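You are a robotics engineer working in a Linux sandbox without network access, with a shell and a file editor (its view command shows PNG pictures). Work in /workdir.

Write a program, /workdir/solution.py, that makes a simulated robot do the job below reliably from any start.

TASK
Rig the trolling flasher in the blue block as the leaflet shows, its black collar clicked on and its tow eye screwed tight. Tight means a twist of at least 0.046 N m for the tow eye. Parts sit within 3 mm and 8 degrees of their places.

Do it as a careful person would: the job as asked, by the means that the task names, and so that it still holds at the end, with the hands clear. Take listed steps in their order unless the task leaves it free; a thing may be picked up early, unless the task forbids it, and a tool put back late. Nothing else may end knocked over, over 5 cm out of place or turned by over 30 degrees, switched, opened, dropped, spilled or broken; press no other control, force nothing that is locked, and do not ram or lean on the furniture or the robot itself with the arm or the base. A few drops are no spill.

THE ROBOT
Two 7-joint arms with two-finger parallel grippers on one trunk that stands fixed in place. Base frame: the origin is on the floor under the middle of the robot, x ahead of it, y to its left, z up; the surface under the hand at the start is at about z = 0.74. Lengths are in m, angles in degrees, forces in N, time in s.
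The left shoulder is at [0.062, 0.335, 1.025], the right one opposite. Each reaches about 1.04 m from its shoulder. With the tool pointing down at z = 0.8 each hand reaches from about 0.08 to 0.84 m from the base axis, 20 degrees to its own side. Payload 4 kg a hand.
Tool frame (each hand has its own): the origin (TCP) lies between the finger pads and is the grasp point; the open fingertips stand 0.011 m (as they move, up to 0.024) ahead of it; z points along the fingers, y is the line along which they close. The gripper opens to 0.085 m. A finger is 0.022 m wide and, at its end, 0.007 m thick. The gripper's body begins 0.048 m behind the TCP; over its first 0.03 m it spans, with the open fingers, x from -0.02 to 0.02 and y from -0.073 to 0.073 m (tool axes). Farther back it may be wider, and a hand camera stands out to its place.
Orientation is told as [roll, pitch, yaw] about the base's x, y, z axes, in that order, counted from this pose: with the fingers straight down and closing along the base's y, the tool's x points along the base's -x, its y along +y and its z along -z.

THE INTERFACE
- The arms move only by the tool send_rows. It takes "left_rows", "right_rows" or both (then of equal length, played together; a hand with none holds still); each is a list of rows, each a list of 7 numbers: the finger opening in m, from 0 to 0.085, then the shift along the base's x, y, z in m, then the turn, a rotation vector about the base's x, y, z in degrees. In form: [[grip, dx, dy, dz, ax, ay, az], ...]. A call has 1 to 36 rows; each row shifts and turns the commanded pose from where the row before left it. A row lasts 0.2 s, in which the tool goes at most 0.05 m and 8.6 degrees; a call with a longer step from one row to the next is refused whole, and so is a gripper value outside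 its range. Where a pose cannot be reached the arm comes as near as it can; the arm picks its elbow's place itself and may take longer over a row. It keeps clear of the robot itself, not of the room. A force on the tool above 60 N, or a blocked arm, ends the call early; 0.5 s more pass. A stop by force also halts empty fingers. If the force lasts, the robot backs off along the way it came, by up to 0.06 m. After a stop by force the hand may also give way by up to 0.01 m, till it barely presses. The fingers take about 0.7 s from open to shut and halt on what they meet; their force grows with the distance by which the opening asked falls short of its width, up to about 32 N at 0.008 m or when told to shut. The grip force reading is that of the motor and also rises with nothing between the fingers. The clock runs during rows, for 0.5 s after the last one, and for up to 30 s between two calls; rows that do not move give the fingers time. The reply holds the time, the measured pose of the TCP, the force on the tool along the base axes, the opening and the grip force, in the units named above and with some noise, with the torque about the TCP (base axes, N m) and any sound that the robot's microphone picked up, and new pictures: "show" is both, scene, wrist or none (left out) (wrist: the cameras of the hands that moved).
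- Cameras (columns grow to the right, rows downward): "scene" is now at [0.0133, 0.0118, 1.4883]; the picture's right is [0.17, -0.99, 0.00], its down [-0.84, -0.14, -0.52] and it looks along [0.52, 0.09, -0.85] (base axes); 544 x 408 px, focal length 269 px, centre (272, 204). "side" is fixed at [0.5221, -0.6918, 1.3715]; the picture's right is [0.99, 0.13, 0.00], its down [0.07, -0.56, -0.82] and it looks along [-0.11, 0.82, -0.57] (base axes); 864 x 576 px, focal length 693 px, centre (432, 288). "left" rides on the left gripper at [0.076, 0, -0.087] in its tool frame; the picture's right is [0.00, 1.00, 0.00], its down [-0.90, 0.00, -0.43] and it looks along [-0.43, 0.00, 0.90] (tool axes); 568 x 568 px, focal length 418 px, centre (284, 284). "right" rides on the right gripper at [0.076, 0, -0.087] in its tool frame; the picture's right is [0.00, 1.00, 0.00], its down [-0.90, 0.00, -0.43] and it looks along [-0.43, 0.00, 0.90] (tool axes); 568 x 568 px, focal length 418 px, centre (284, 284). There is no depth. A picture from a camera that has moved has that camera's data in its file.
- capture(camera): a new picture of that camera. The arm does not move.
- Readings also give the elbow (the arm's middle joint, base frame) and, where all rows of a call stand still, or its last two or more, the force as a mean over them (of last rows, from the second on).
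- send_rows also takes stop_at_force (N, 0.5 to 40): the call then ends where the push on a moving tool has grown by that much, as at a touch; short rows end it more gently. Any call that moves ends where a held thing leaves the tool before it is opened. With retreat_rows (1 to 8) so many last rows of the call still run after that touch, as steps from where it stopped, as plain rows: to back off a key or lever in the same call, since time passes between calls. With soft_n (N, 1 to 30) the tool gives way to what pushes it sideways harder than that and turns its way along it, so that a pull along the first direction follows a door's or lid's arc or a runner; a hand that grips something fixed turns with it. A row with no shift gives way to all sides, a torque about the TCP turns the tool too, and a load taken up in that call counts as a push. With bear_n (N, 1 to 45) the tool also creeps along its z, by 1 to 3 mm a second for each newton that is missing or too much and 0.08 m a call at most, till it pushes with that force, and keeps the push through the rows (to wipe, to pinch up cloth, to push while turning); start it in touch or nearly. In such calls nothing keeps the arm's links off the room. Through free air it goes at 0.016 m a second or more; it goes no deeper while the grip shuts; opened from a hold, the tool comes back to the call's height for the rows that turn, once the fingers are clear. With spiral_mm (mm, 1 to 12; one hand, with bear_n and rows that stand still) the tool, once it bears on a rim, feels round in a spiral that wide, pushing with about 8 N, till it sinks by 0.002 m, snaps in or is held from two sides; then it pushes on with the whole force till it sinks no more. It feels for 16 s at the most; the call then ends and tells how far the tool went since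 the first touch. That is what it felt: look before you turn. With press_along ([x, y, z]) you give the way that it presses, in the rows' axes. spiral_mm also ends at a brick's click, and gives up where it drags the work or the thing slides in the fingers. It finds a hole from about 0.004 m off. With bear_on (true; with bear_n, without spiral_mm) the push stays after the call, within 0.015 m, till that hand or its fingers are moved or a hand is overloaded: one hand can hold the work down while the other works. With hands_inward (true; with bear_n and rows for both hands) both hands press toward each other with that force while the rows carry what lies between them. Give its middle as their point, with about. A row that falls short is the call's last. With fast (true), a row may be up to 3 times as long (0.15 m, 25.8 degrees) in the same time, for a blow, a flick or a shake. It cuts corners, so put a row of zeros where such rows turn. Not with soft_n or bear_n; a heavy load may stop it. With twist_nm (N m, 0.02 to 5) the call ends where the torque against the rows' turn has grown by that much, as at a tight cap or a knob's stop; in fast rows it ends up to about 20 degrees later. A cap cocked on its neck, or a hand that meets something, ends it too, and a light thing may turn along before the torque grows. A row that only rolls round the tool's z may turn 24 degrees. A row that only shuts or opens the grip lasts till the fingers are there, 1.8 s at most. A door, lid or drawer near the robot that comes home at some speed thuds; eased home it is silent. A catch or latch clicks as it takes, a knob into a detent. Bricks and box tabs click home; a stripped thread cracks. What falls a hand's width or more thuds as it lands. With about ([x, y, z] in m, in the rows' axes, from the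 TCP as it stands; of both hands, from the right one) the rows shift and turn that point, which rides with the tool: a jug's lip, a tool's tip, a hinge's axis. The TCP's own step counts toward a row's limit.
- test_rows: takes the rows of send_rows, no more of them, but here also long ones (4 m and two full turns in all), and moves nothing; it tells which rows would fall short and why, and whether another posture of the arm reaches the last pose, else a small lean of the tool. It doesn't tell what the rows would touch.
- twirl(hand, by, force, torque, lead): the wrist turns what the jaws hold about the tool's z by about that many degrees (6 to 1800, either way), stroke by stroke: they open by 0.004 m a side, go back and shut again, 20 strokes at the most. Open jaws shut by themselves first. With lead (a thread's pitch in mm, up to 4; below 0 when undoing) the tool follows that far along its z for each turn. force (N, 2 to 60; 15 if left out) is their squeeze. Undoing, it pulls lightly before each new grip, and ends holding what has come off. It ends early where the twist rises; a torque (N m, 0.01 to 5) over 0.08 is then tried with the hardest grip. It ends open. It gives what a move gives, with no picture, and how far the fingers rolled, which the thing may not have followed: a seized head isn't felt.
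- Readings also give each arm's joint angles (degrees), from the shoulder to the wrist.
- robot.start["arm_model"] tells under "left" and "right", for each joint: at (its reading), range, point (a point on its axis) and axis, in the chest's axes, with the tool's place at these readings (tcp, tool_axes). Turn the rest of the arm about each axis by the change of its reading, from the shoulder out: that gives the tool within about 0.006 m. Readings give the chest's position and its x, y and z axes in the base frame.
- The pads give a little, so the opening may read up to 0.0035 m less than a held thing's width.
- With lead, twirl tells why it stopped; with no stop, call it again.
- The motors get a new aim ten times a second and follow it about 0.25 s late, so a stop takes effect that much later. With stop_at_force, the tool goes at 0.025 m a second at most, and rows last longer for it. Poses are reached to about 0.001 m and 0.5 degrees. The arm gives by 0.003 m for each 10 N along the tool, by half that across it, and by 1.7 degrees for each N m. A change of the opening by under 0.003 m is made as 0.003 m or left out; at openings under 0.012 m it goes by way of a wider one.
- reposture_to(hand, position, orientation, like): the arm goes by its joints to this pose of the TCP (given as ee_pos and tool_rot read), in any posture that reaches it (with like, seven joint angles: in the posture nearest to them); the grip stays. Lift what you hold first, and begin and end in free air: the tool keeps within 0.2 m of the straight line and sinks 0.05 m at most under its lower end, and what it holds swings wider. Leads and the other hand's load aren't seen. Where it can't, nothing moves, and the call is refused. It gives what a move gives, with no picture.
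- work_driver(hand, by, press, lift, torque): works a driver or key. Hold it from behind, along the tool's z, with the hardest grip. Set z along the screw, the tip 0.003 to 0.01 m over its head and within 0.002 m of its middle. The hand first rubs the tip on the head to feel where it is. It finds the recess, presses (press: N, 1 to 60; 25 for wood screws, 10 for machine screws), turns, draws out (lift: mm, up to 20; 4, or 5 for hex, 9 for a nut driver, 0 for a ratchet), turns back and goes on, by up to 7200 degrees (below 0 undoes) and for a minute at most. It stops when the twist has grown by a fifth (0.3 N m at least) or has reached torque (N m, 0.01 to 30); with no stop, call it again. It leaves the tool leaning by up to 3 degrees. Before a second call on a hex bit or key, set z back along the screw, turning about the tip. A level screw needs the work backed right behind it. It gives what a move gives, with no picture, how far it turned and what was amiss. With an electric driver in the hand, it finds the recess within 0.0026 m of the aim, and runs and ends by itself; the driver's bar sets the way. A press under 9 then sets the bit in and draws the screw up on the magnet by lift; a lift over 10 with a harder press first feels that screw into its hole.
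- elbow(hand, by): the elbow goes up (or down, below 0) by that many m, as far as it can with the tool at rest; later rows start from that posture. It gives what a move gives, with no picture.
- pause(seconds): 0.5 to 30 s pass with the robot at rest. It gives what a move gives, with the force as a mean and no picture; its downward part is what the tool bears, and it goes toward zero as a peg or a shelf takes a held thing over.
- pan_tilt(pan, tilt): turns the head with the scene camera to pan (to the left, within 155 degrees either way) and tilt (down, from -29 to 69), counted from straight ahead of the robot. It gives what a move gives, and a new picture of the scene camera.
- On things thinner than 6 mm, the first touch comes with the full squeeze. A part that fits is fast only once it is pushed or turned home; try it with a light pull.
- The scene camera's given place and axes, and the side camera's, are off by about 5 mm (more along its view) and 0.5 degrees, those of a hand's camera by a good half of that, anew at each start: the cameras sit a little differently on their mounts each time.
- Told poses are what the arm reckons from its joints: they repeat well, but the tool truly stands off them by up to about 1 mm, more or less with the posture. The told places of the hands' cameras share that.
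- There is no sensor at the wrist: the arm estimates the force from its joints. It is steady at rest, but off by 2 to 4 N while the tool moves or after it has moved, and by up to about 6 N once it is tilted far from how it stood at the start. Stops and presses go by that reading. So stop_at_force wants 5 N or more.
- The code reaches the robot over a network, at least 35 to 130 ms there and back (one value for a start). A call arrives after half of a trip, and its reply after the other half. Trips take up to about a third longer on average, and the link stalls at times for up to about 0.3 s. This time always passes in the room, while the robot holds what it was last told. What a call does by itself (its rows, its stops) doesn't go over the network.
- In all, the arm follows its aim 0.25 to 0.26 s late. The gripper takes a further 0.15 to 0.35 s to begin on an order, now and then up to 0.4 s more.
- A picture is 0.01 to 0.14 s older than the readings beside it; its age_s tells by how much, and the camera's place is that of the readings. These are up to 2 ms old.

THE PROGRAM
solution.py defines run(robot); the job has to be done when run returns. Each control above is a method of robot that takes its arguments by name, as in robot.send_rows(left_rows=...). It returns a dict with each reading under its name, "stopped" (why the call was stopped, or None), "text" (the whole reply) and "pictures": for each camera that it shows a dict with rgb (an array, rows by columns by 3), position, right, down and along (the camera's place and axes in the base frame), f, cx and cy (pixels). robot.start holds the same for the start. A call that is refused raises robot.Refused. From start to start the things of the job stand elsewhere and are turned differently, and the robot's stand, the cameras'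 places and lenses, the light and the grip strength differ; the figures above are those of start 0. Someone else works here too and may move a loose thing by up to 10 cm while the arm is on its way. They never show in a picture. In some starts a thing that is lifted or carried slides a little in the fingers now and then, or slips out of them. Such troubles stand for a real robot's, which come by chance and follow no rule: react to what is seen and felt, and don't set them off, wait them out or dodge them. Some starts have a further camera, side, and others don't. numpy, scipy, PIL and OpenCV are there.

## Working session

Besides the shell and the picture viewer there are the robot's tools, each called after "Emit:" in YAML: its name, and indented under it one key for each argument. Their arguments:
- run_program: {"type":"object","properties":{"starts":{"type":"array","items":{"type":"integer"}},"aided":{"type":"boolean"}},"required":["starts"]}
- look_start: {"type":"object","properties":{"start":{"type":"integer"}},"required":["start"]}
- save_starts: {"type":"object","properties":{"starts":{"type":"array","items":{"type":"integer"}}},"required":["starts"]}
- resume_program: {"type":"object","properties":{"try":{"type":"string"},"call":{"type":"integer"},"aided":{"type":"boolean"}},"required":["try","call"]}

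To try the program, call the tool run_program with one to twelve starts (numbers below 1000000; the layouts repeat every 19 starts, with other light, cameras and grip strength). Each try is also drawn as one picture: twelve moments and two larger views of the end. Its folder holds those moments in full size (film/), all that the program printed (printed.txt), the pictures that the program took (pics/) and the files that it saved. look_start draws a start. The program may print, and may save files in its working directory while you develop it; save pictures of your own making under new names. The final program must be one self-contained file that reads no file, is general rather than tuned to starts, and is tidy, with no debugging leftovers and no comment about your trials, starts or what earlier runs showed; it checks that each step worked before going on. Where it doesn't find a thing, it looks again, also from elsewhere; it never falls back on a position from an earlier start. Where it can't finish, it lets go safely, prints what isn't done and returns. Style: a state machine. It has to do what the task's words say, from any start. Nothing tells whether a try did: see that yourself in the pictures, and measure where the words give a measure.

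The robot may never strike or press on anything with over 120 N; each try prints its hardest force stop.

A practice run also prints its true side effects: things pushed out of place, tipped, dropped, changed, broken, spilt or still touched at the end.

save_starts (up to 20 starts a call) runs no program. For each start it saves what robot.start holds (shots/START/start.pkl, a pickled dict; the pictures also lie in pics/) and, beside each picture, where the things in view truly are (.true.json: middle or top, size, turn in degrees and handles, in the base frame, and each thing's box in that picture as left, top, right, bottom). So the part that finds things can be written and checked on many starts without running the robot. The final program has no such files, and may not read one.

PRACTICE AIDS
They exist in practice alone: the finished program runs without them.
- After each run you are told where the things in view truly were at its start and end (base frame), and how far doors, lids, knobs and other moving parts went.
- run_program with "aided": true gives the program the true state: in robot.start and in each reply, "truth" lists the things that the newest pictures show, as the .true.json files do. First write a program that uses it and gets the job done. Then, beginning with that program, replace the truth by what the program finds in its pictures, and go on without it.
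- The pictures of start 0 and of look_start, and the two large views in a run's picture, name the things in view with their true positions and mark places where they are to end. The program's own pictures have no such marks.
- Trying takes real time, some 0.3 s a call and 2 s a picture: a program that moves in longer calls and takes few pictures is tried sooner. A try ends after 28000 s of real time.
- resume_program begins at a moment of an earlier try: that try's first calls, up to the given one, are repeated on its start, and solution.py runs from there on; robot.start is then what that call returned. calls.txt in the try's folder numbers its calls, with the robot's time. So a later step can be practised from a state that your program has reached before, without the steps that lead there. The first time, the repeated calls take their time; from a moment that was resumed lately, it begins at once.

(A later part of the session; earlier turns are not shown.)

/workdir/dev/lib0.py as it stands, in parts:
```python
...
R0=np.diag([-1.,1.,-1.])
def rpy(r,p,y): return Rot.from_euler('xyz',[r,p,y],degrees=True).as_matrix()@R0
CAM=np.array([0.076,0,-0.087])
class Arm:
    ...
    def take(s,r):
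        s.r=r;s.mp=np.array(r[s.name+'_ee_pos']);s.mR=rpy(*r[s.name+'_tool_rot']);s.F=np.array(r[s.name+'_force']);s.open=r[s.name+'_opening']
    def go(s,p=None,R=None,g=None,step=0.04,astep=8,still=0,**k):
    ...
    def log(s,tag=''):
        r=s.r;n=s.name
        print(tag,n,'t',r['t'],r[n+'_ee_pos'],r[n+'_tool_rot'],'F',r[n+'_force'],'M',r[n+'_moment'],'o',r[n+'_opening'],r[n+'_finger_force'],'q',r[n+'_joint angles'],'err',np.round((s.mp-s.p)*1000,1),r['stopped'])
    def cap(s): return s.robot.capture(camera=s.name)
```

View /tmp/leaf0.png

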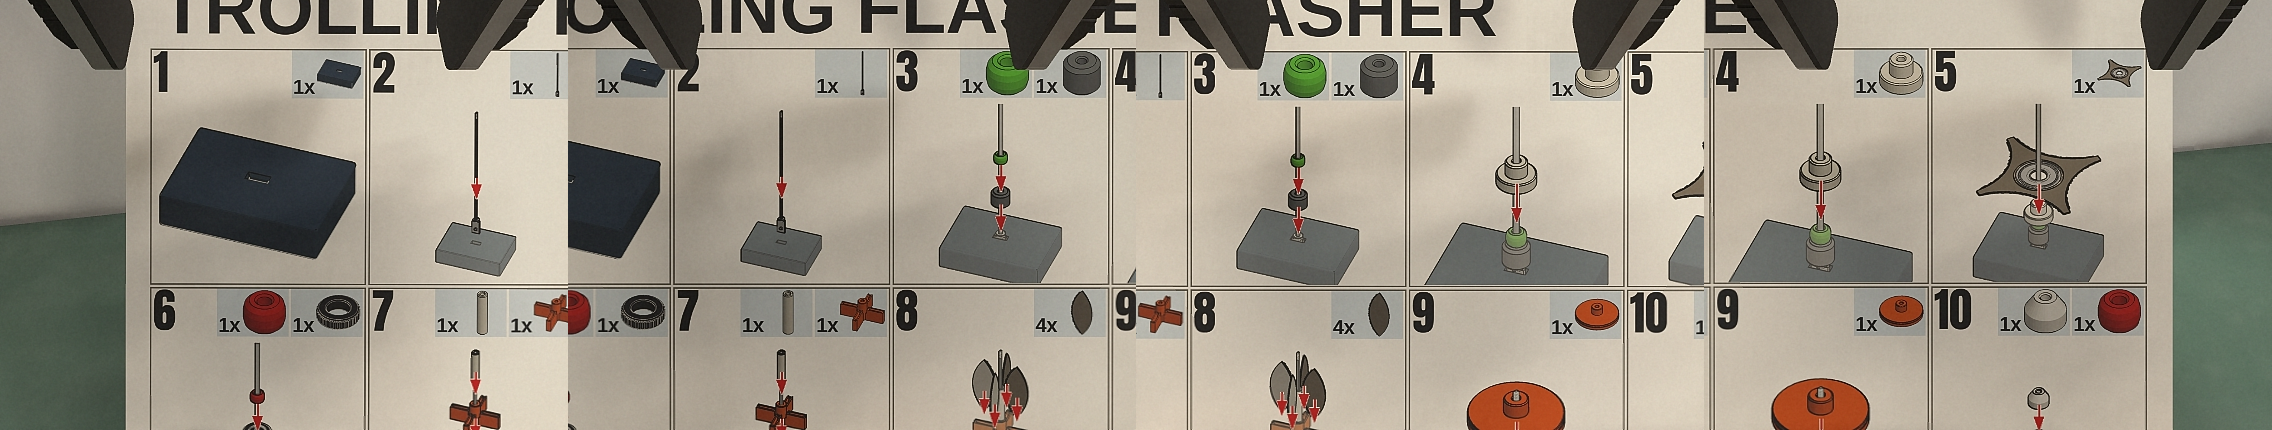

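View /workdir/runs/002_start0/film.png

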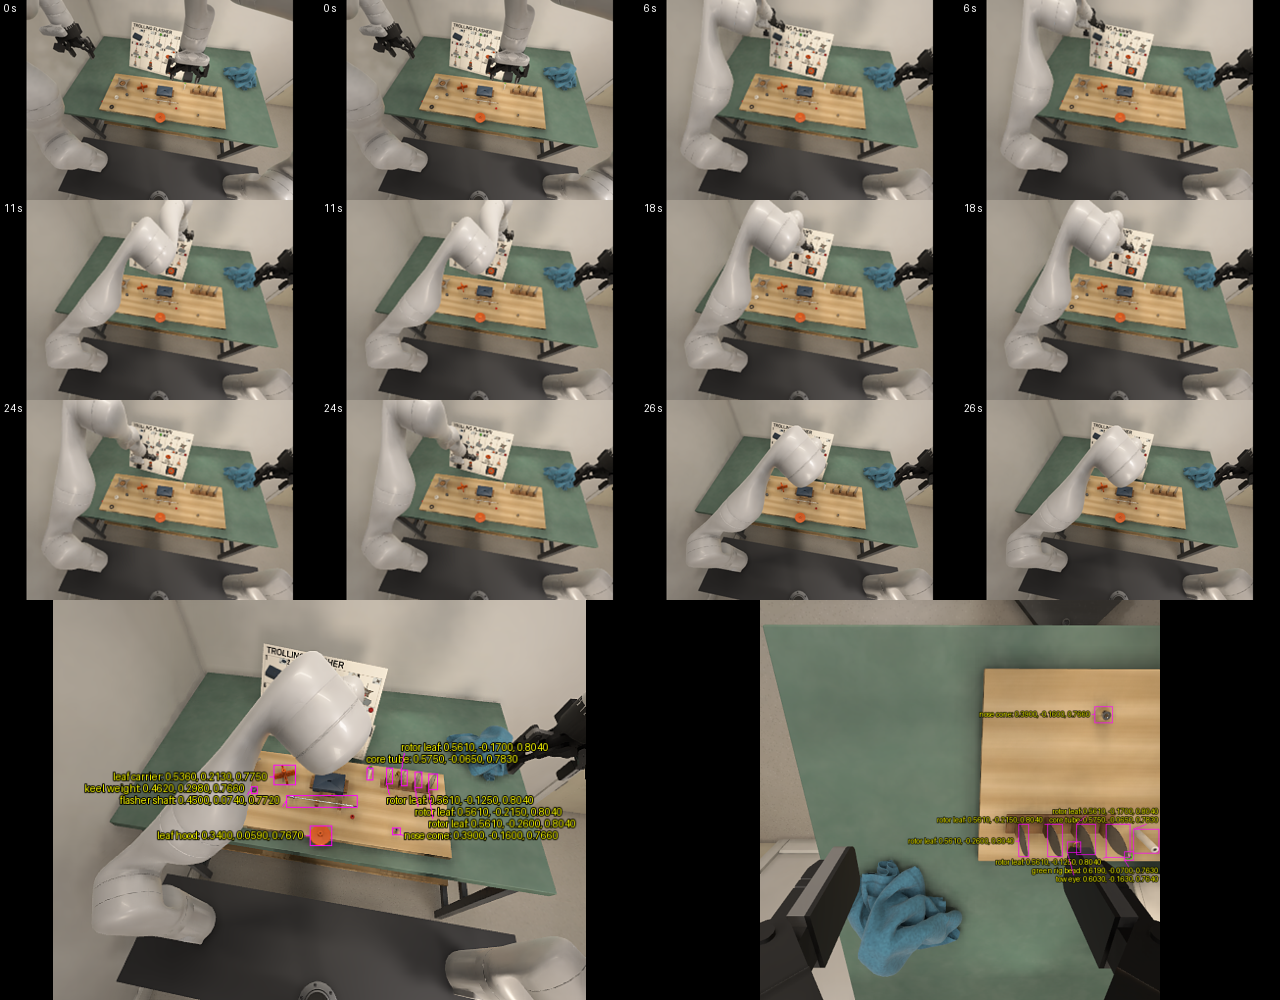

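View /tmp/leaf1.png

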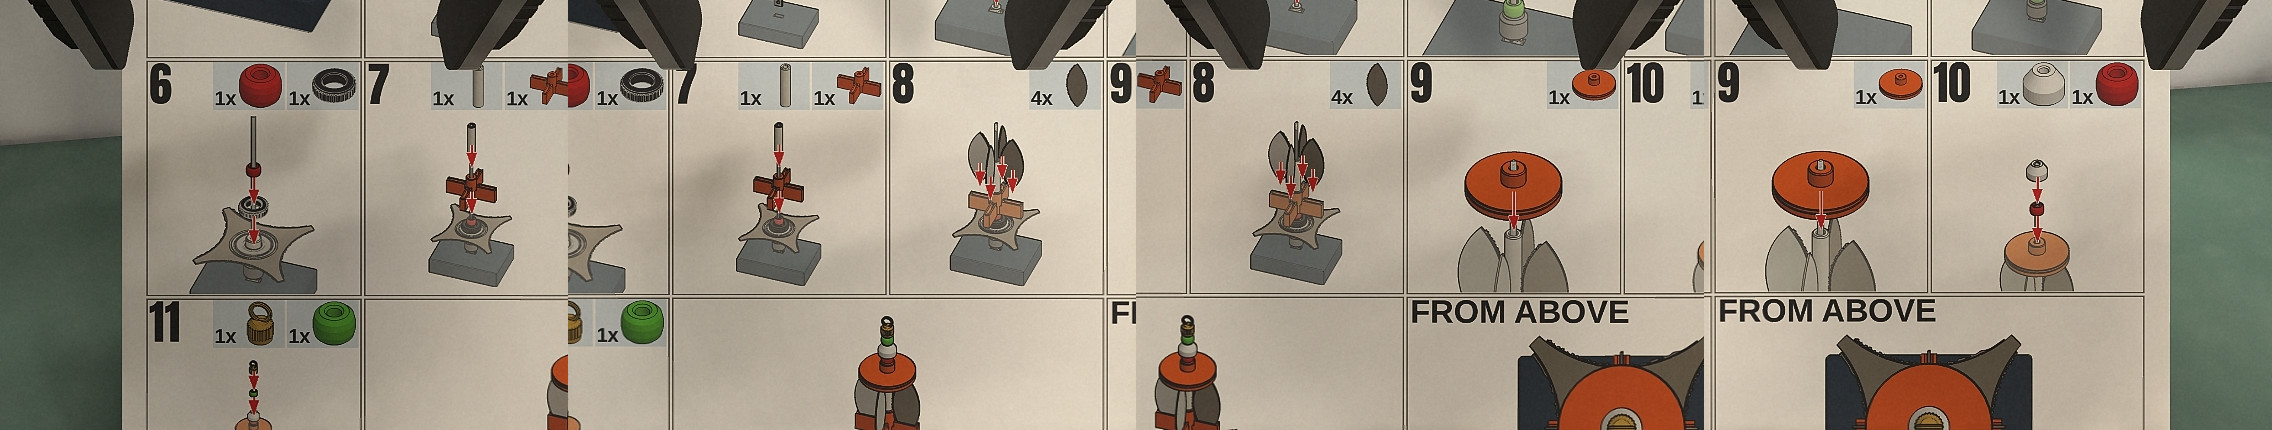

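View /tmp/leaf2.png

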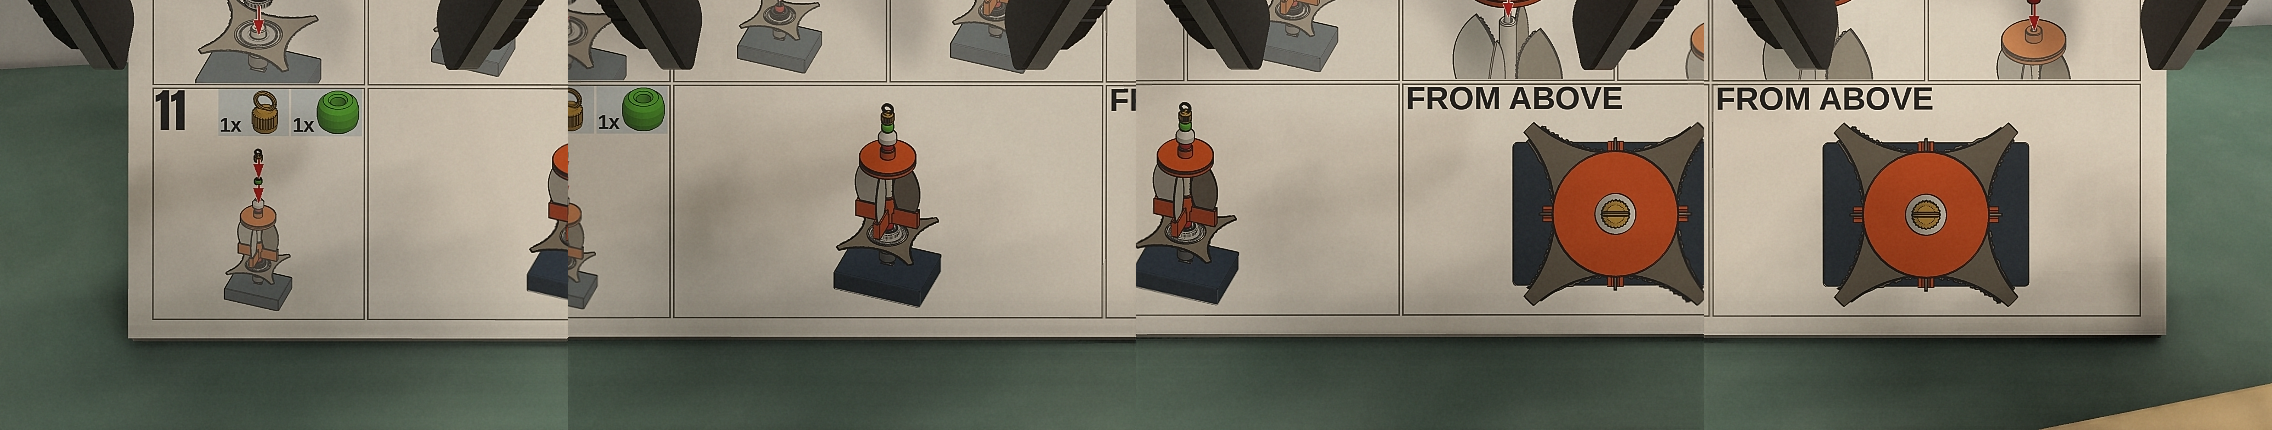

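```bash
cd /workdir; cat >> dev/lib0.py <<'E'
ALONG=np.array([-0.4318,0,0.902])
def view(A,target,R,dist=0.12,up=0.0,safe=1.0):
    """camera's optical axis through target (up: the target that far above the centre of the picture)"""
    target=np.array(target,float)
    down=R@np.array([-0.902,0,-0.4318])
    cam=target-R@ALONG*dist+down*up
    p=cam-R@CAM
    A.go(p,R,0.085,still=2);r=A.cap();return r['pictures'][A.name]
def save(pic,name):
    from PIL import Image
    Image.fromarray(pic['rgb']).save(name+'.png')
    json.dump({k:(v.tolist() if hasattr(v,'tolist') else v) for k,v in pic.items() if k!='rgb'},open(name+'.json','w'))
E
cat > dev/e2.py <<'E'
def run(robot):
    L=Arm(robot,'left');Rt=Arm(robot,'right')
    Rt.go([0.4,-0.35,1.08])
    Rv=rpy(0,15,0)
    for n,t in [('collar',[0.361,0.366,0.766]),('bush',[0.433,0.359,0.776]),('keel',[0.462,0.298,0.774]),('star',[0.54,0.35,0.79]),('carrier',[0.536,0.213,0.79]),('block',[0.53,0.07,0.785]),('eye',[0.45,0.17,0.775]),('bead_s',[0.397,0.446,0.765])]:
        L.go([t[0],t[1],0.9],Rv)
        save(view(L,t,Rv,0.125,0.005),'a_'+n);L.log(n)
        L.go(L.p+[0,0,0.06])
    Rs=rpy(0,-35,0)
    for n,t in [('bush',[0.433,0.359,0.776]),('star',[0.54,0.35,0.79]),('carrier',[0.536,0.213,0.79]),('block',[0.53,0.07,0.785]),('eye',[0.45,0.17,0.775])]:
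        L.go([t[0],t[1],0.92],Rs)
        save(view(L,t,Rs,0.14,0.02),'b_'+n);L.log(n)
        L.go(L.p+[0,0,0.06])
    L.go([0.45,0.4,1.05],rpy(0,0,0))
    for n,t in [('hood',[0.34,0.059,0.777]),('tip',[0.45,-0.02,0.775]),('cone',[0.39,-0.16,0.773]),('tube',[0.575,-0.065,0.81]),('toweye',[0.603,-0.163,0.82]),('rack',[0.561,-0.24,0.83])]:
        Rt.go([t[0],t[1],0.93],Rv)
        save(view(Rt,t,Rv,0.125,0.005),'a_'+n);Rt.log(n)
        Rt.go(Rt.p+[0,0,0.06])
    for n,t in [('hood',[0.34,0.059,0.777]),('tip',[0.45,-0.02,0.775]),('cone',[0.39,-0.16,0.773]),('tube',[0.575,-0.065,0.80]),('rack',[0.561,-0.22,0.82])]:
        Rt.go([t[0],t[1],0.95],Rs)
        save(view(Rt,t,Rs,0.14,0.02),'b_'+n);Rt.log(n)
        Rt.go(Rt.p+[0,0,0.06])
E
cat dev/lib0.py dev/e2.py > solution.py
```

```text
(no output)
```

Emit:
run_program:
  starts: [0]
  aided: true

```text
start 0: the program ran to its end; ended at 121 s after 98 calls; force stops 0; side effects: none; picture: runs/003_start0/film.png
truly, at the start (base frame, m): keel weight middle [0.462, 0.298, 0.766], turned -41.0 degrees; green rig bead middle [0.575, 0.446, 0.746], turned -15.0 degrees; star bush middle [0.433, 0.359, 0.767], turned -77.0 degrees; disc star middle [0.54, 0.35, 0.779], turned -90.0 degrees; red rig bead middle [0.397, 0.446, 0.746], turned -178.0 degrees; leaf carrier middle [0.536, 0.213, 0.775], turned -64.0 degrees; core tube middle [0.575, -0.065, 0.783], turned -90.0 degrees; rotor leaf middle [0.561, -0.125, 0.804], turned 0.0 degrees; rotor leaf middle [0.561, -0.17, 0.804], turned 0.0 degrees; rotor leaf middle [0.561, -0.215, 0.804], turned 0.0 degrees; rotor leaf middle [0.561, -0.26, 0.804], turned 0.0 degrees; leaf hood middle [0.34, 0.059, 0.767], turned -125.0 degrees;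 red rig bead middle [0.416, -0.028, 0.763], turned 78.0 degrees; nose cone middle [0.39, -0.16, 0.766], turned -90.0 degrees; green rig bead middle [0.619, -0.07, 0.763], turned 88.0 degrees; flasher shaft middle [0.45, 0.074, 0.772], turned 0.0 degrees
truly, at the end (base frame, m): keel weight middle [0.462, 0.298, 0.766], turned -41.0 degrees; star bush middle [0.433, 0.359, 0.767], turned -77.0 degrees; disc star middle [0.54, 0.35, 0.779], turned -90.0 degrees; leaf carrier middle [0.536, 0.213, 0.775], turned -64.0 degrees; core tube middle [0.575, -0.065, 0.783], turned -90.0 degrees; rotor leaf middle [0.561, -0.125, 0.804], turned 0.0 degrees; rotor leaf middle [0.561, -0.17, 0.804], turned 0.0 degrees; rotor leaf middle [0.561, -0.215, 0.804], turned 0.0 degrees; rotor leaf middle [0.561, -0.26, 0.804], turned 0.0 degrees; leaf hood middle [0.393, 0.056, 0.767], turned -124.0 degrees; red rig bead middle [0.416, -0.028, 0.763], turned 78.0 degrees; nose cone middle [0.39, -0.16, 0.766], turned -90.0 degrees; green rig bead middle [0.619, -0.07, 0.763], turned 88.0 degrees; flasher shaft middle [0.45, 0.074, 0.772], turned 0.0 degrees; star collar middle [0.361, 0.366, 0.762], turned -118.0 degrees; tow eye middle [0.603, -0.163, 0.764], turned -115.0 degrees
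 67.5, -121.3] err [ 2.7  1.  87.5] None
block left t 57.3 [0.5329, 0.0698, 0.9313] [-0.1, -34.5, 0.1] F [0.9, 0.7, 0.1] M [-0.02, -0.06, -0.19] o 0.0852 0.1 q [88.8, 73.3, 108.0, 112.4, -84.0, 69.1, -150.2] err [ 2.9 -0.2 87.8] None
eye left t 61.8 [0.453, 0.1705, 0.9207] [0.0, -34.5, 0.1] F [-0.4, -1.6, -0.1] M [0.19, -0.11, 0.01] o 0.0852 0.1 q [91.6, 67.0, 113.8, 134.6, -84.4, 67.1, -126.6] err [ 3.   0.5 87.2] None
hood right t 71.9 [0.3724, 0.0592, 0.7973] [0.1, 15.0, -0.1] F [-1.0, 0.0, 3.8] M [0.0, -0.42, 0.09] o 0.0852 0.0 q [22.4, 57.0, -43.0, 81.4, 25.9, 63.2, 113.1] err [-0.5  0.2  0.2] None
tip right t 76.6 [0.4827, -0.0207, 0.7954] [0.1, 15.0, -0.1] F [0.1, 0.1, 1.1] M [-0.08, -0.03, 0.25] o 0.0852 0.1 q [11.8, 60.7, -42.5, 71.9, 28.0, 71.2, 127.2] err [-0.2 -0.7  0.3] None
cone right t 81.6 [0.4222, -0.1606, 0.7932] [0.1, 15.1, -0.1] F [0.1, 0.0, 3.0] M [-0.01, -0.13, 0.33] o 0.0852 0.0 q [-5.7, 50.8, -43.6, 99.1, 29.8, 58.0, 130.4] err [-0.7 -0.6  0.1] None
tube right t 86.5 [0.6076, -0.0655, 0.83] [0.1, 15.1, -0.1] F [0.7, 0.8, 2.3] M [-0.14, -0.05, 0.28] o 0.0852 0.0 q [12.1, 68.4, -39.0, 40.2, 27.5, 91.4, 144.0] err [-0.3 -0.5 -0.1] None
toweye right t 90.7 [0.6356, -0.1636, 0.8401] [0.1, 15.1, -0.1] F [1.2, -0.2, 1.6] M [0.01, 0.11, 0.16] o 0.0852 0.1 q [3.4, 66.9, -37.9, 41.4, 28.0, 92.7, 152.5] err [-0.3 -0.6  0. ] None
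rack right t 94.8 [0.5934, -0.2399, 0.851] [0.1, 15.1, -0.1] F [-0.7, 0.2, 2.0] M [0.01, -0.19, 0.2] o 0.0852 0.0 q [-8.2, 58.9, -40.5, 60.8, 28.6, 84.8, 152.9] err [-0.5  0.1  0.9] None
hood right t 100.4 [0.3389, 0.0587, 0.8362] [0.1, -35.2, -0.2] F [0.3, -0.2, 2.8] M [0.18, 0.15, 0.12] o 0.0852 0.1 q [57.3, 39.6, -26.0, 114.0, 75.4, 52.7, 41.7] err [-1.1 -0.3  0.7] None
tip right t 104.7 [0.4494, -0.0211, 0.8341] [0.1, -35.2, -0.2] F [0.0, 0.4, 3.6] M [0.04, 0.36, 0.14] o 0.0852 0.0 q [40.9, 36.8, -20.3, 119.3, 88.1, 40.2, 46.0] err [-0.6 -1.1  0.6] None
cone right t 111.0 [0.3899, -0.1607, 0.8324] [-0.1, -34.9, 0.0] F [-0.6, -0.5, 1.9] M [0.14, 0.05, 0.11] o 0.0852 0.1 q [8.1, 42.5, -57.1, 144.9, 106.1, 63.6, 28.9] err [-0.1 -0.7  0.9] None
tube right t 115.9 [0.5738, -0.0659, 0.8586] [-0.1, -34.9, 0.0] F [0.1, 1.0, 3.2] M [-0.05, 0.34, 0.01] o 0.0852 0.0 q [4.8, 48.8, -53.1, 107.4, 94.1, 55.6, 69.8] err [-1.2 -0.9  0.1] None
rack right t 120.0 [0.5604, -0.2207, 0.8786] [-0.1, -34.9, 0.0] F [1.7, -0.3, 1.1] M [0.06, 0.19, 0.04] o 0.0852 0.1 q [-20.8, 39.9, -57.2, 122.5, 100.3, 43.6, 73.7] err [-0.6 -0.7  0.1] None
```

```bash
cd /workdir; cut -c1-220 runs/003_start0/printed.txt | head -16; ls runs/003_start0; cat > dev/mont.py <<'E'
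import sys
from PIL import Image, ImageDraw
def mont(files,out,cols=4,crop=None,scale=1.0,label=True):
    ims=[]
    for f in files:
        im=Image.open(f).convert('RGB') if isinstance(f,str) else (Image.fromarray(f) if not isinstance(f,Image.Image) else f)
        if crop: im=im.crop(crop)
        if scale!=1: im=im.resize((int(im.width*scale),int(im.height*scale)),Image.LANCZOS)
        if label and isinstance(f,str): ImageDraw.Draw(im).text((3,3),f.split('/')[-1][:-4],fill=(255,255,0))
        ims.append(im)
    w=max(i.width for i in ims);h=max(i.height for i in ims);cols=min(cols,len(ims))
    W=Image.new('RGB',(w*cols,h*((len(ims)+cols-1)//cols)))
    for i,im in enumerate(ims): W.paste(im,((i%cols)*w,(i//cols)*h))
    W.save(out)
if __name__=='__main__':
    import argparse
    a=argparse.ArgumentParser();a.add_argument('files',nargs='+');a.add_argument('-o',default='/tmp/m.png');a.add_argument('-c',type=int,default=4);a.add_argument('--crop');a.add_argument('-s',type=float,default=1)
    a=a.parse_args();mont(a.files,a.o,a.c,tuple(map(int,a.crop.split(','))) if a.crop else None,a.s)
E
cd runs/003_start0; python3 ../../dev/mont.py a_*.png --crop 84,64,484,464 -c 5
```

```text
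collar left t 7.2 [0.394, 0.3666, 0.7861] [0.0, 15.0, 0.0] F [-0.6, -0.9, 0.7] M [-0.1, -0.03, -0.02] o 0.0852 0.0 q [24.8, 44.8, 44.9, 113.2, -33.2, 53.2, -140.3] err [0.1 0.6 0. ] None
bush left t 11.2 [0.4666, 0.3592, 0.7961] [0.0, 15.0, 0.0] F [-1.5, -2.2, 0.0] M [0.1, -0.18, -0.09] o 0.0852 0.1 q [23.9, 49.5, 45.4, 98.4, -33.0, 63.4, -145.6] err [0.7 0.2 0. ] None
keel left t 15.3 [0.4958, 0.298, 0.7947] [0.0, 15.0, 0.0] F [-0.6, -1.7, 0.7] M [0.02, -0.14, -0.06] o 0.0852 0.2 q [29.2, 52.0, 44.6, 92.0, -34.8, 67.6, -153.4] err [0.9 0.  0.6] None
star left t 19.4 [0.5735, 0.3499, 0.8099] [0.0, 15.0, 0.0] F [-0.5, -1.4, -0.1] M [0.0, -0.13, -0.11] o 0.0852 0.0 q [19.1, 57.9, 44.5, 72.7, -33.6, 78.6, -153.9] err [ 0.6 -0.1 -0.2] None
carrier left t 23.8 [0.5701, 0.2136, 0.8101] [0.0, 15.0, 0.0] F [-0.6, -0.8, -0.4] M [-0.07, 0.0, -0.05] o 0.0852 0.1 q [31.0, 58.3, 43.0, 70.5, -36.0, 80.3, -167.1] err [1.2 0.6 0. ] None
block left t 29.7 [0.5641, 0.0698, 0.8063] [0.0, 15.0, -0.1] F [0.6, -0.2, 0.0] M [-0.06, 0.03, -0.09] o 0.0852 0.1 q [46.9, 69.4, 63.6, 59.7, -57.2, 94.5, -175.1] err [ 1.2 -0.2  1.2] None
eye left t 34.0 [0.4847, 0.1705, 0.7955] [0.0, 15.0, -0.1] F [-1.5, -2.0, 1.5] M [0.05, -0.29, -0.05] o 0.0852 0.1 q [52.9, 66.1, 71.6, 89.6, -57.6, 86.6, -152.1] err [1.8 0.5 0.4] None
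bead_s left t 39.3 [0.4314, 0.4462, 0.7853] [0.1, 15.0, 0.0] F [0.0, -1.9, 0.3] M [0.21, 0.03, -0.03] o 0.0852 0.1 q [24.8, 62.0, 70.0, 103.6, -50.4, 72.3, -116.8] err [1.5 0.2 0.2] None
bush left t 44.6 [0.4361, 0.3592, 0.9212] [-0.1, -34.5, 0.1] F [-1.7, -0.3, -1.7] M [0.11, -0.46, -0.12] o 0.0852 0.2 q [57.6, 47.0, 111.4, 144.9, -85.5, 68.7, -78.6] err [ 3.1  0.2 86.7] None
star left t 48.6 [0.5431, 0.3504, 0.9353] [0.0, -34.5, 0.0] F [-1.4, -2.2, 0.6] M [0.15, -0.24, 0.24] o 0.0852 0.2 q [53.9, 53.3, 100.8, 127.2, -89.7, 68.5, -96.6] err [ 3.1  0.4 86.8] None
carrier left t 53.1 [0.5387, 0.214, 0.936] [0.0, -34.5, 0.1] F [0.5, -0.5, 1.5] M [-0.04, 0.06, -0.04] o 0.0852 0.0 q [75.4, 63.1, 106.7, 124.3, -87.7, 67.5, -121.3] err [ 2.7  1.  87.5] None
block left t 57.3 [0.5329, 0.0698, 0.9313] [-0.1, -34.5, 0.1] F [0.9, 0.7, 0.1] M [-0.02, -0.06, -0.19] o 0.0852 0.1 q [88.8, 73.3, 108.0, 112.4, -84.0, 69.1, -150.2] err [ 2.9 -0.2 87.8] None
eye left t 61.8 [0.453, 0.1705, 0.9207] [0.0, -34.5, 0.1] F [-0.4, -1.6, -0.1] M [0.19, -0.11, 0.01] o 0.0852 0.1 q [91.6, 67.0, 113.8, 134.6, -84.4, 67.1, -126.6] err [ 3.   0.5 87.2] None
hood right t 71.9 [0.3724, 0.0592, 0.7973] [0.1, 15.0, -0.1] F [-1.0, 0.0, 3.8] M [0.0, -0.42, 0.09] o 0.0852 0.0 q [22.4, 57.0, -43.0, 81.4, 25.9, 63.2, 113.1] err [-0.5  0.2  0.2] None
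tip right t 76.6 [0.4827, -0.0207, 0.7954] [0.1, 15.0, -0.1] F [0.1, 0.1, 1.1] M [-0.08, -0.03, 0.25] o 0.0852 0.1 q [11.8, 60.7, -42.5, 71.9, 28.0, 71.2, 127.2] err [-0.2 -0.7  0.3] None
cone right t 81.6 [0.4222, -0.1606, 0.7932] [0.1, 15.1, -0.1] F [0.1, 0.0, 3.0] M [-0.01, -0.13, 0.33] o 0.0852 0.0 q [-5.7, 50.8, -43.6, 99.1, 29.8, 58.0, 130.4] err [-0.7 -0.6  0.1] None
a_bead_s.json
a_bead_s.png
a_block.json
a_block.png
a_bush.json
a_bush.png
a_carrier.json
a_carrier.png
a_collar.json
a_collar.png
a_cone.json
a_cone.png
a_eye.json
a_eye.png
a_hood.json
a_hood.png
a_keel.json
a_keel.png
a_rack.json
a_rack.png
a_star.json
a_star.png
a_tip.json
a_tip.png
a_toweye.json
a_toweye.png
a_tube.json
a_tube.png
b_block.json
b_block.png
b_bush.json
b_bush.png
b_carrier.json
b_carrier.png
b_cone.json
b_cone.png
b_eye.json
b_eye.png
b_hood.json
b_hood.png
b_rack.json
b_rack.png
b_star.json
b_star.png
b_tip.json
b_tip.png
b_tube.json
b_tube.png
calls.txt
film
film.png
pics
printed.txt
solution.py
```

View /tmp/m.png

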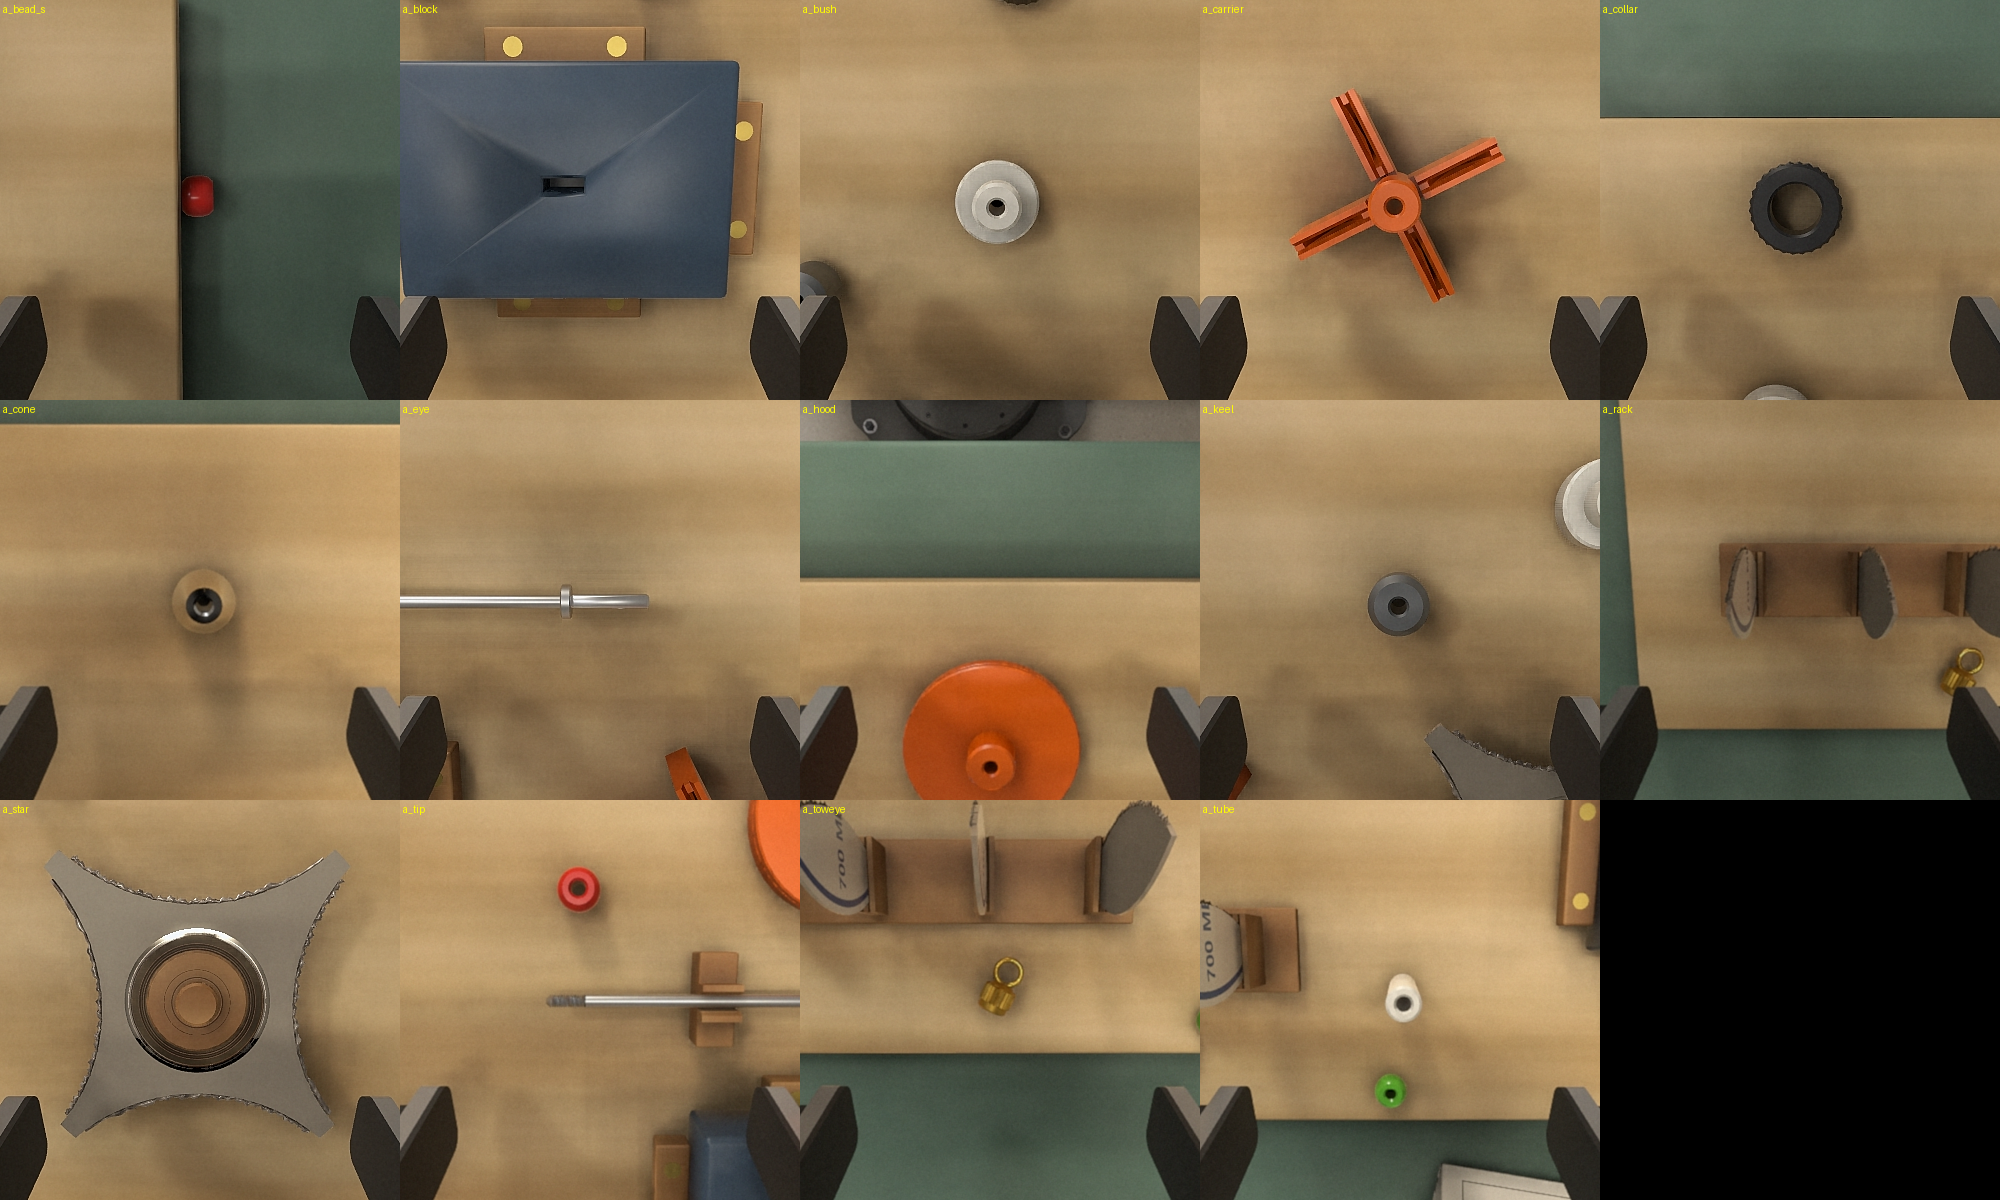

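```bash
cd /workdir/runs/003_start0; python3 ../../dev/mont.py b_*.png --crop 84,44,484,444 -c 5
```

```text
(no output)
```

View /tmp/m.png

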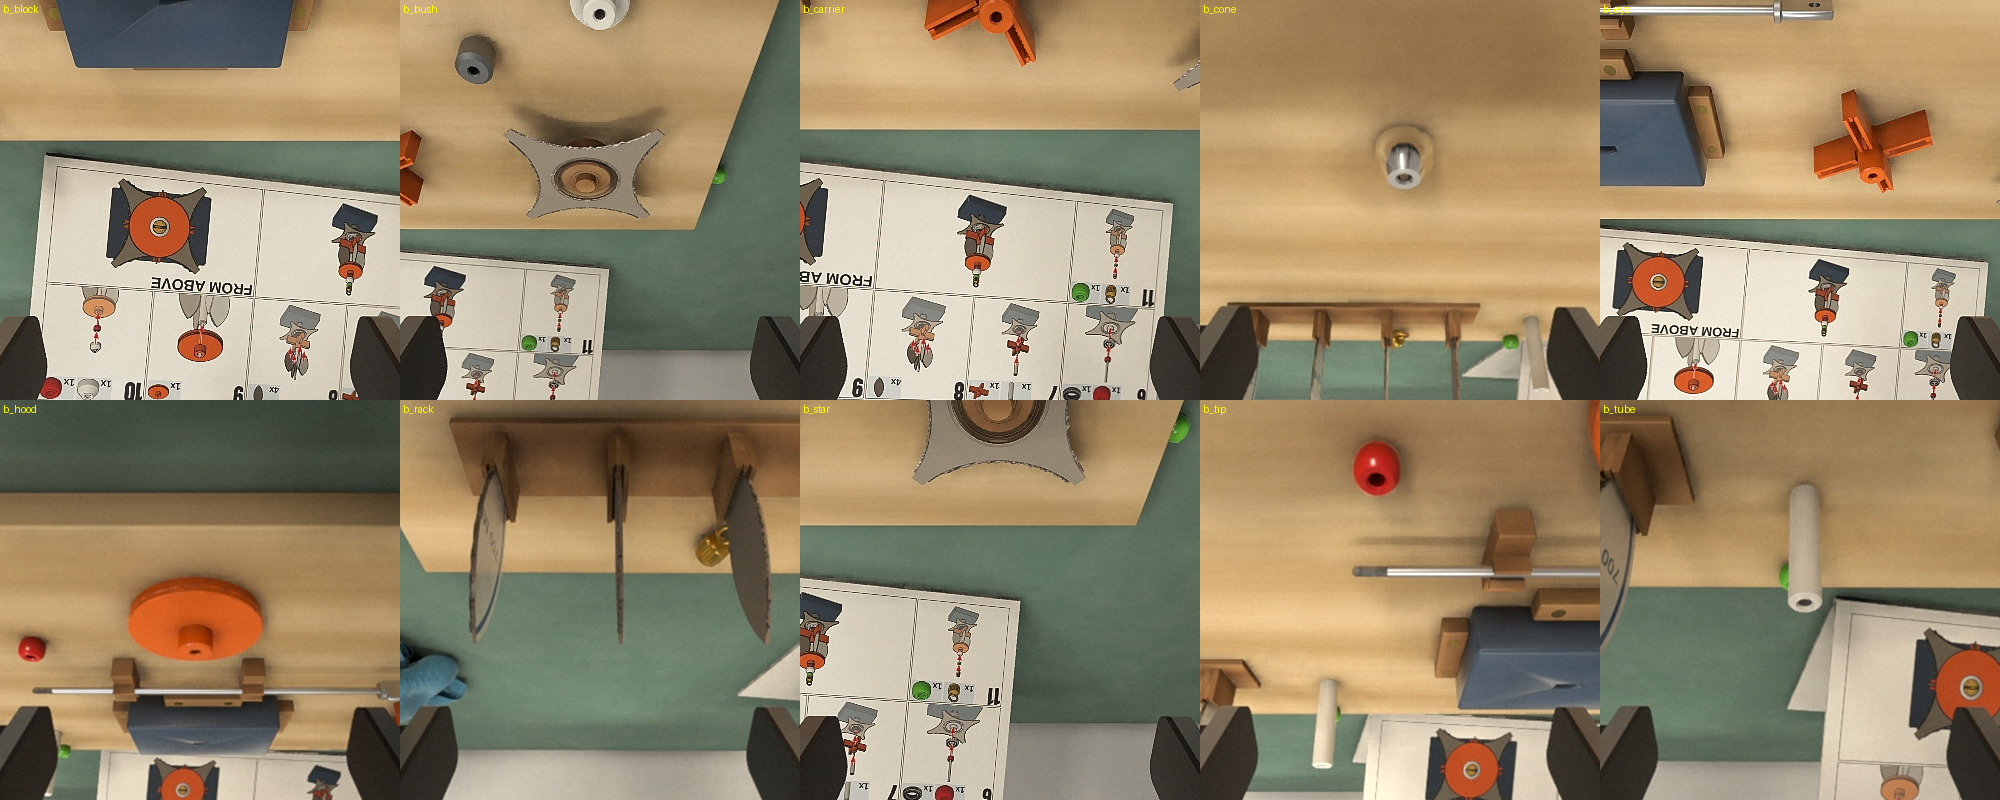

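```bash
cd /workdir; cat > dev/e3.py <<'E'
def frame(z,x):
    z=np.array(z,float);z/=np.linalg.norm(z);x=np.array(x,float);x-=z*(x@z);x/=np.linalg.norm(x)
    return np.column_stack([x,np.cross(z,x),z])
def torpy(R): return Rot.from_matrix(R@R0.T).as_euler('xyz',degrees=True).tolist()
def repo(A,p,R,like=None):
    k={} if like is None else dict(like=like)
    r=A.robot.reposture_to(hand=A.name,position=list(map(float,p)),orientation=torpy(R),**k);A.take(r);A.p=np.array(p,float);A.R=R;A.log('repo');return r
def run(robot):
    L=Arm(robot,'left');Rt=Arm(robot,'right')
    repo(Rt,[0.45,-0.15,0.95],rpy(0,0,180),[0,20,0,100,0,60,0])
    print(Rt.r['text'])
    a=np.radians(25.6)
    R=frame([0,-np.cos(a),np.sin(a)],[0,0,1])
    cam=np.array([0.45,0.2,1.05])
    r=robot.test_rows(left_rows=[[0.085,*(cam-R@CAM-L.p),*Rot.from_matrix(R@L.R.T).as_rotvec(degrees=True)]]);print(r)
    repo(L,cam-R@CAM,R,[0,30,0,100,0,0,0])
    for yaw in (180,90):
        for g in (0.085,0.028,0.0):
            Rt.go(R=rpy(0,0,yaw),g=g,still=6);Rt.log()
            save(L.cap()['pictures']['left'],f'h_{yaw}_{int(g*1000)}')
            save(Rt.cap()['pictures']['right'],f'o_{yaw}_{int(g*1000)}')
    save(robot.capture(camera='side')['pictures']['side'],'side')
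E
cat dev/lib0.py dev/e3.py > solution.py
```

```text
(no output)
```

Emit:
run_program:
  starts: [0]

```text
start 0: the program crashed; ended at 9 s after 3 calls; force stops 0; side effects: none; picture: runs/004_start0/film.png
truly, at the start (base frame, m): keel weight middle [0.462, 0.298, 0.766], turned -41.0 degrees; green rig bead middle [0.575, 0.446, 0.746], turned -15.0 degrees; star bush middle [0.433, 0.359, 0.767], turned -77.0 degrees; disc star middle [0.54, 0.35, 0.779], turned -90.0 degrees; red rig bead middle [0.397, 0.446, 0.746], turned -178.0 degrees; leaf carrier middle [0.536, 0.213, 0.775], turned -64.0 degrees; core tube middle [0.575, -0.065, 0.783], turned -90.0 degrees; rotor leaf middle [0.561, -0.125, 0.804], turned 0.0 degrees; rotor leaf middle [0.561, -0.17, 0.804], turned 0.0 degrees; rotor leaf middle [0.561, -0.215, 0.804], turned 0.0 degrees; rotor leaf middle [0.561, -0.26, 0.804], turned 0.0 degrees; leaf hood middle [0.34, 0.059, 0.767], turned -125.0 degrees; red rig bead middle [0.416, -0.028, 0.763], turned 78.0 degrees; nose cone middle [0.39, -0.16, 0.766], turned -90.0 degrees; green rig bead middle [0.619, -0.07, 0.763], turned 88.0 degrees; flasher shaft middle [0.45, 0.074, 0.772], turned 0.0 degrees
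truly, at the end (base frame, m): keel weight middle [0.462, 0.298, 0.766], turned -41.0 degrees; green rig bead middle [0.575, 0.446, 0.746], turned -15.0 degrees; star bush middle [0.433, 0.359, 0.767], turned -77.0 degrees; disc star middle [0.54, 0.35, 0.779], turned -90.0 degrees; red rig bead middle [0.397, 0.446, 0.746], turned -178.0 degrees; leaf carrier middle [0.536, 0.213, 0.775], turned -64.0 degrees; core tube middle [0.575, -0.065, 0.783], turned -90.0 degrees; rotor leaf middle [0.561, -0.125, 0.804], turned 0.0 degrees; rotor leaf middle [0.561, -0.17, 0.804], turned 0.0 degrees; rotor leaf middle [0.561, -0.215, 0.804], turned 0.0 degrees; rotor leaf middle [0.561, -0.26, 0.804], turned 0.0 degrees; leaf hood middle [0.34, 0.059, 0.767], turned -125.0 degrees; red rig bead middle [0.416, -0.028, 0.763], turned 78.0 degrees; nose cone middle [0.39, -0.16, 0.766], turned -90.0 degrees; green rig bead middle [0.619, -0.07, 0.763], turned 88.0 degrees; flasher shaft middle [0.45, 0.074, 0.772], turned 0.0 degrees
repo right t 8.9 [0.4496, -0.1505, 0.9503] [0.1, 0.1, -179.9] F [-0.9, 0.3, 3.5] M [0.0, -0.04, 0.11] o 0.0852 0.1 q [23.7, 21.8, -1.3, 97.9, 0.7, 60.3, -25.2] err [-0.4 -0.5  0.3] None
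t: 8.9
left_ee_pos: [0.4566, 0.4446, 1.0638]
left_tool_rot: [0.0, 0.0, 0.0]
left_force: [0.0, -0.1, 0.1]
left_moment: [0.02, -0.01, 0.0]
left_opening: 0.0852
left_finger_force: 0.1
left_joint angles: [26.1, 20.0, 60.0, 88.0, -17.4, 82.1, -145.1]
left_elbow: [0.198, 0.272, 1.4179]
right_ee_pos: [0.4496, -0.1505, 0.9503]
right_tool_rot: [0.1, 0.1, -179.9]
right_force: [-0.9, 0.3, 3.5]
right_moment: [0.0, -0.04, 0.11]
right_opening: 0.0852
right_finger_force: 0.1
right_joint angles: [23.7, 21.8, -1.3, 97.9, 0.7, 60.3, -25.2]
right_elbow: [0.205, -0.2719, 1.4159]
chest position: [0.0, -0.0, 1.0247]
chest axes: [[1.0, 0.0, 0.0], [0.0, 1.0, 0.0], [0.0, 0.0, 1.0]]
head pan, tilt: [9.7, 58.4]
{'stopped': None, 'text': 'left hand would fall short: row 1 (row 1: joint 6, 7 at its end (1 is at the shoulder); short by 0.2 m and 76.0 degrees; another posture of the arm reaches the last pose)', 'left hand would fall short': 'row 1 (row 1: joint 6, 7 at its end (1 is at the shoulder); short by 0.2 m and 76.0 degrees; another posture of the arm reaches the last pose)', 'pictures': {}}
Traceback (most recent call last):
  File "solution.py", line 54, in run
    repo(L,cam-R@CAM,R,[0,30,0,100,0,0,0])
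    ~~~~^^^^^^^^^^^^^^^^^^^^^^^^^^^^^^^^^^
  File "solution.py", line 45, in repo
    r=A.robot.reposture_to(hand=A.name,position=list(map(float,p)),orientation=torpy(R),**k);A.take(r);A.p=np.array(p,float);A.R=R;A.log('repo');return r
Refused: it found no way there; nothing moved
```

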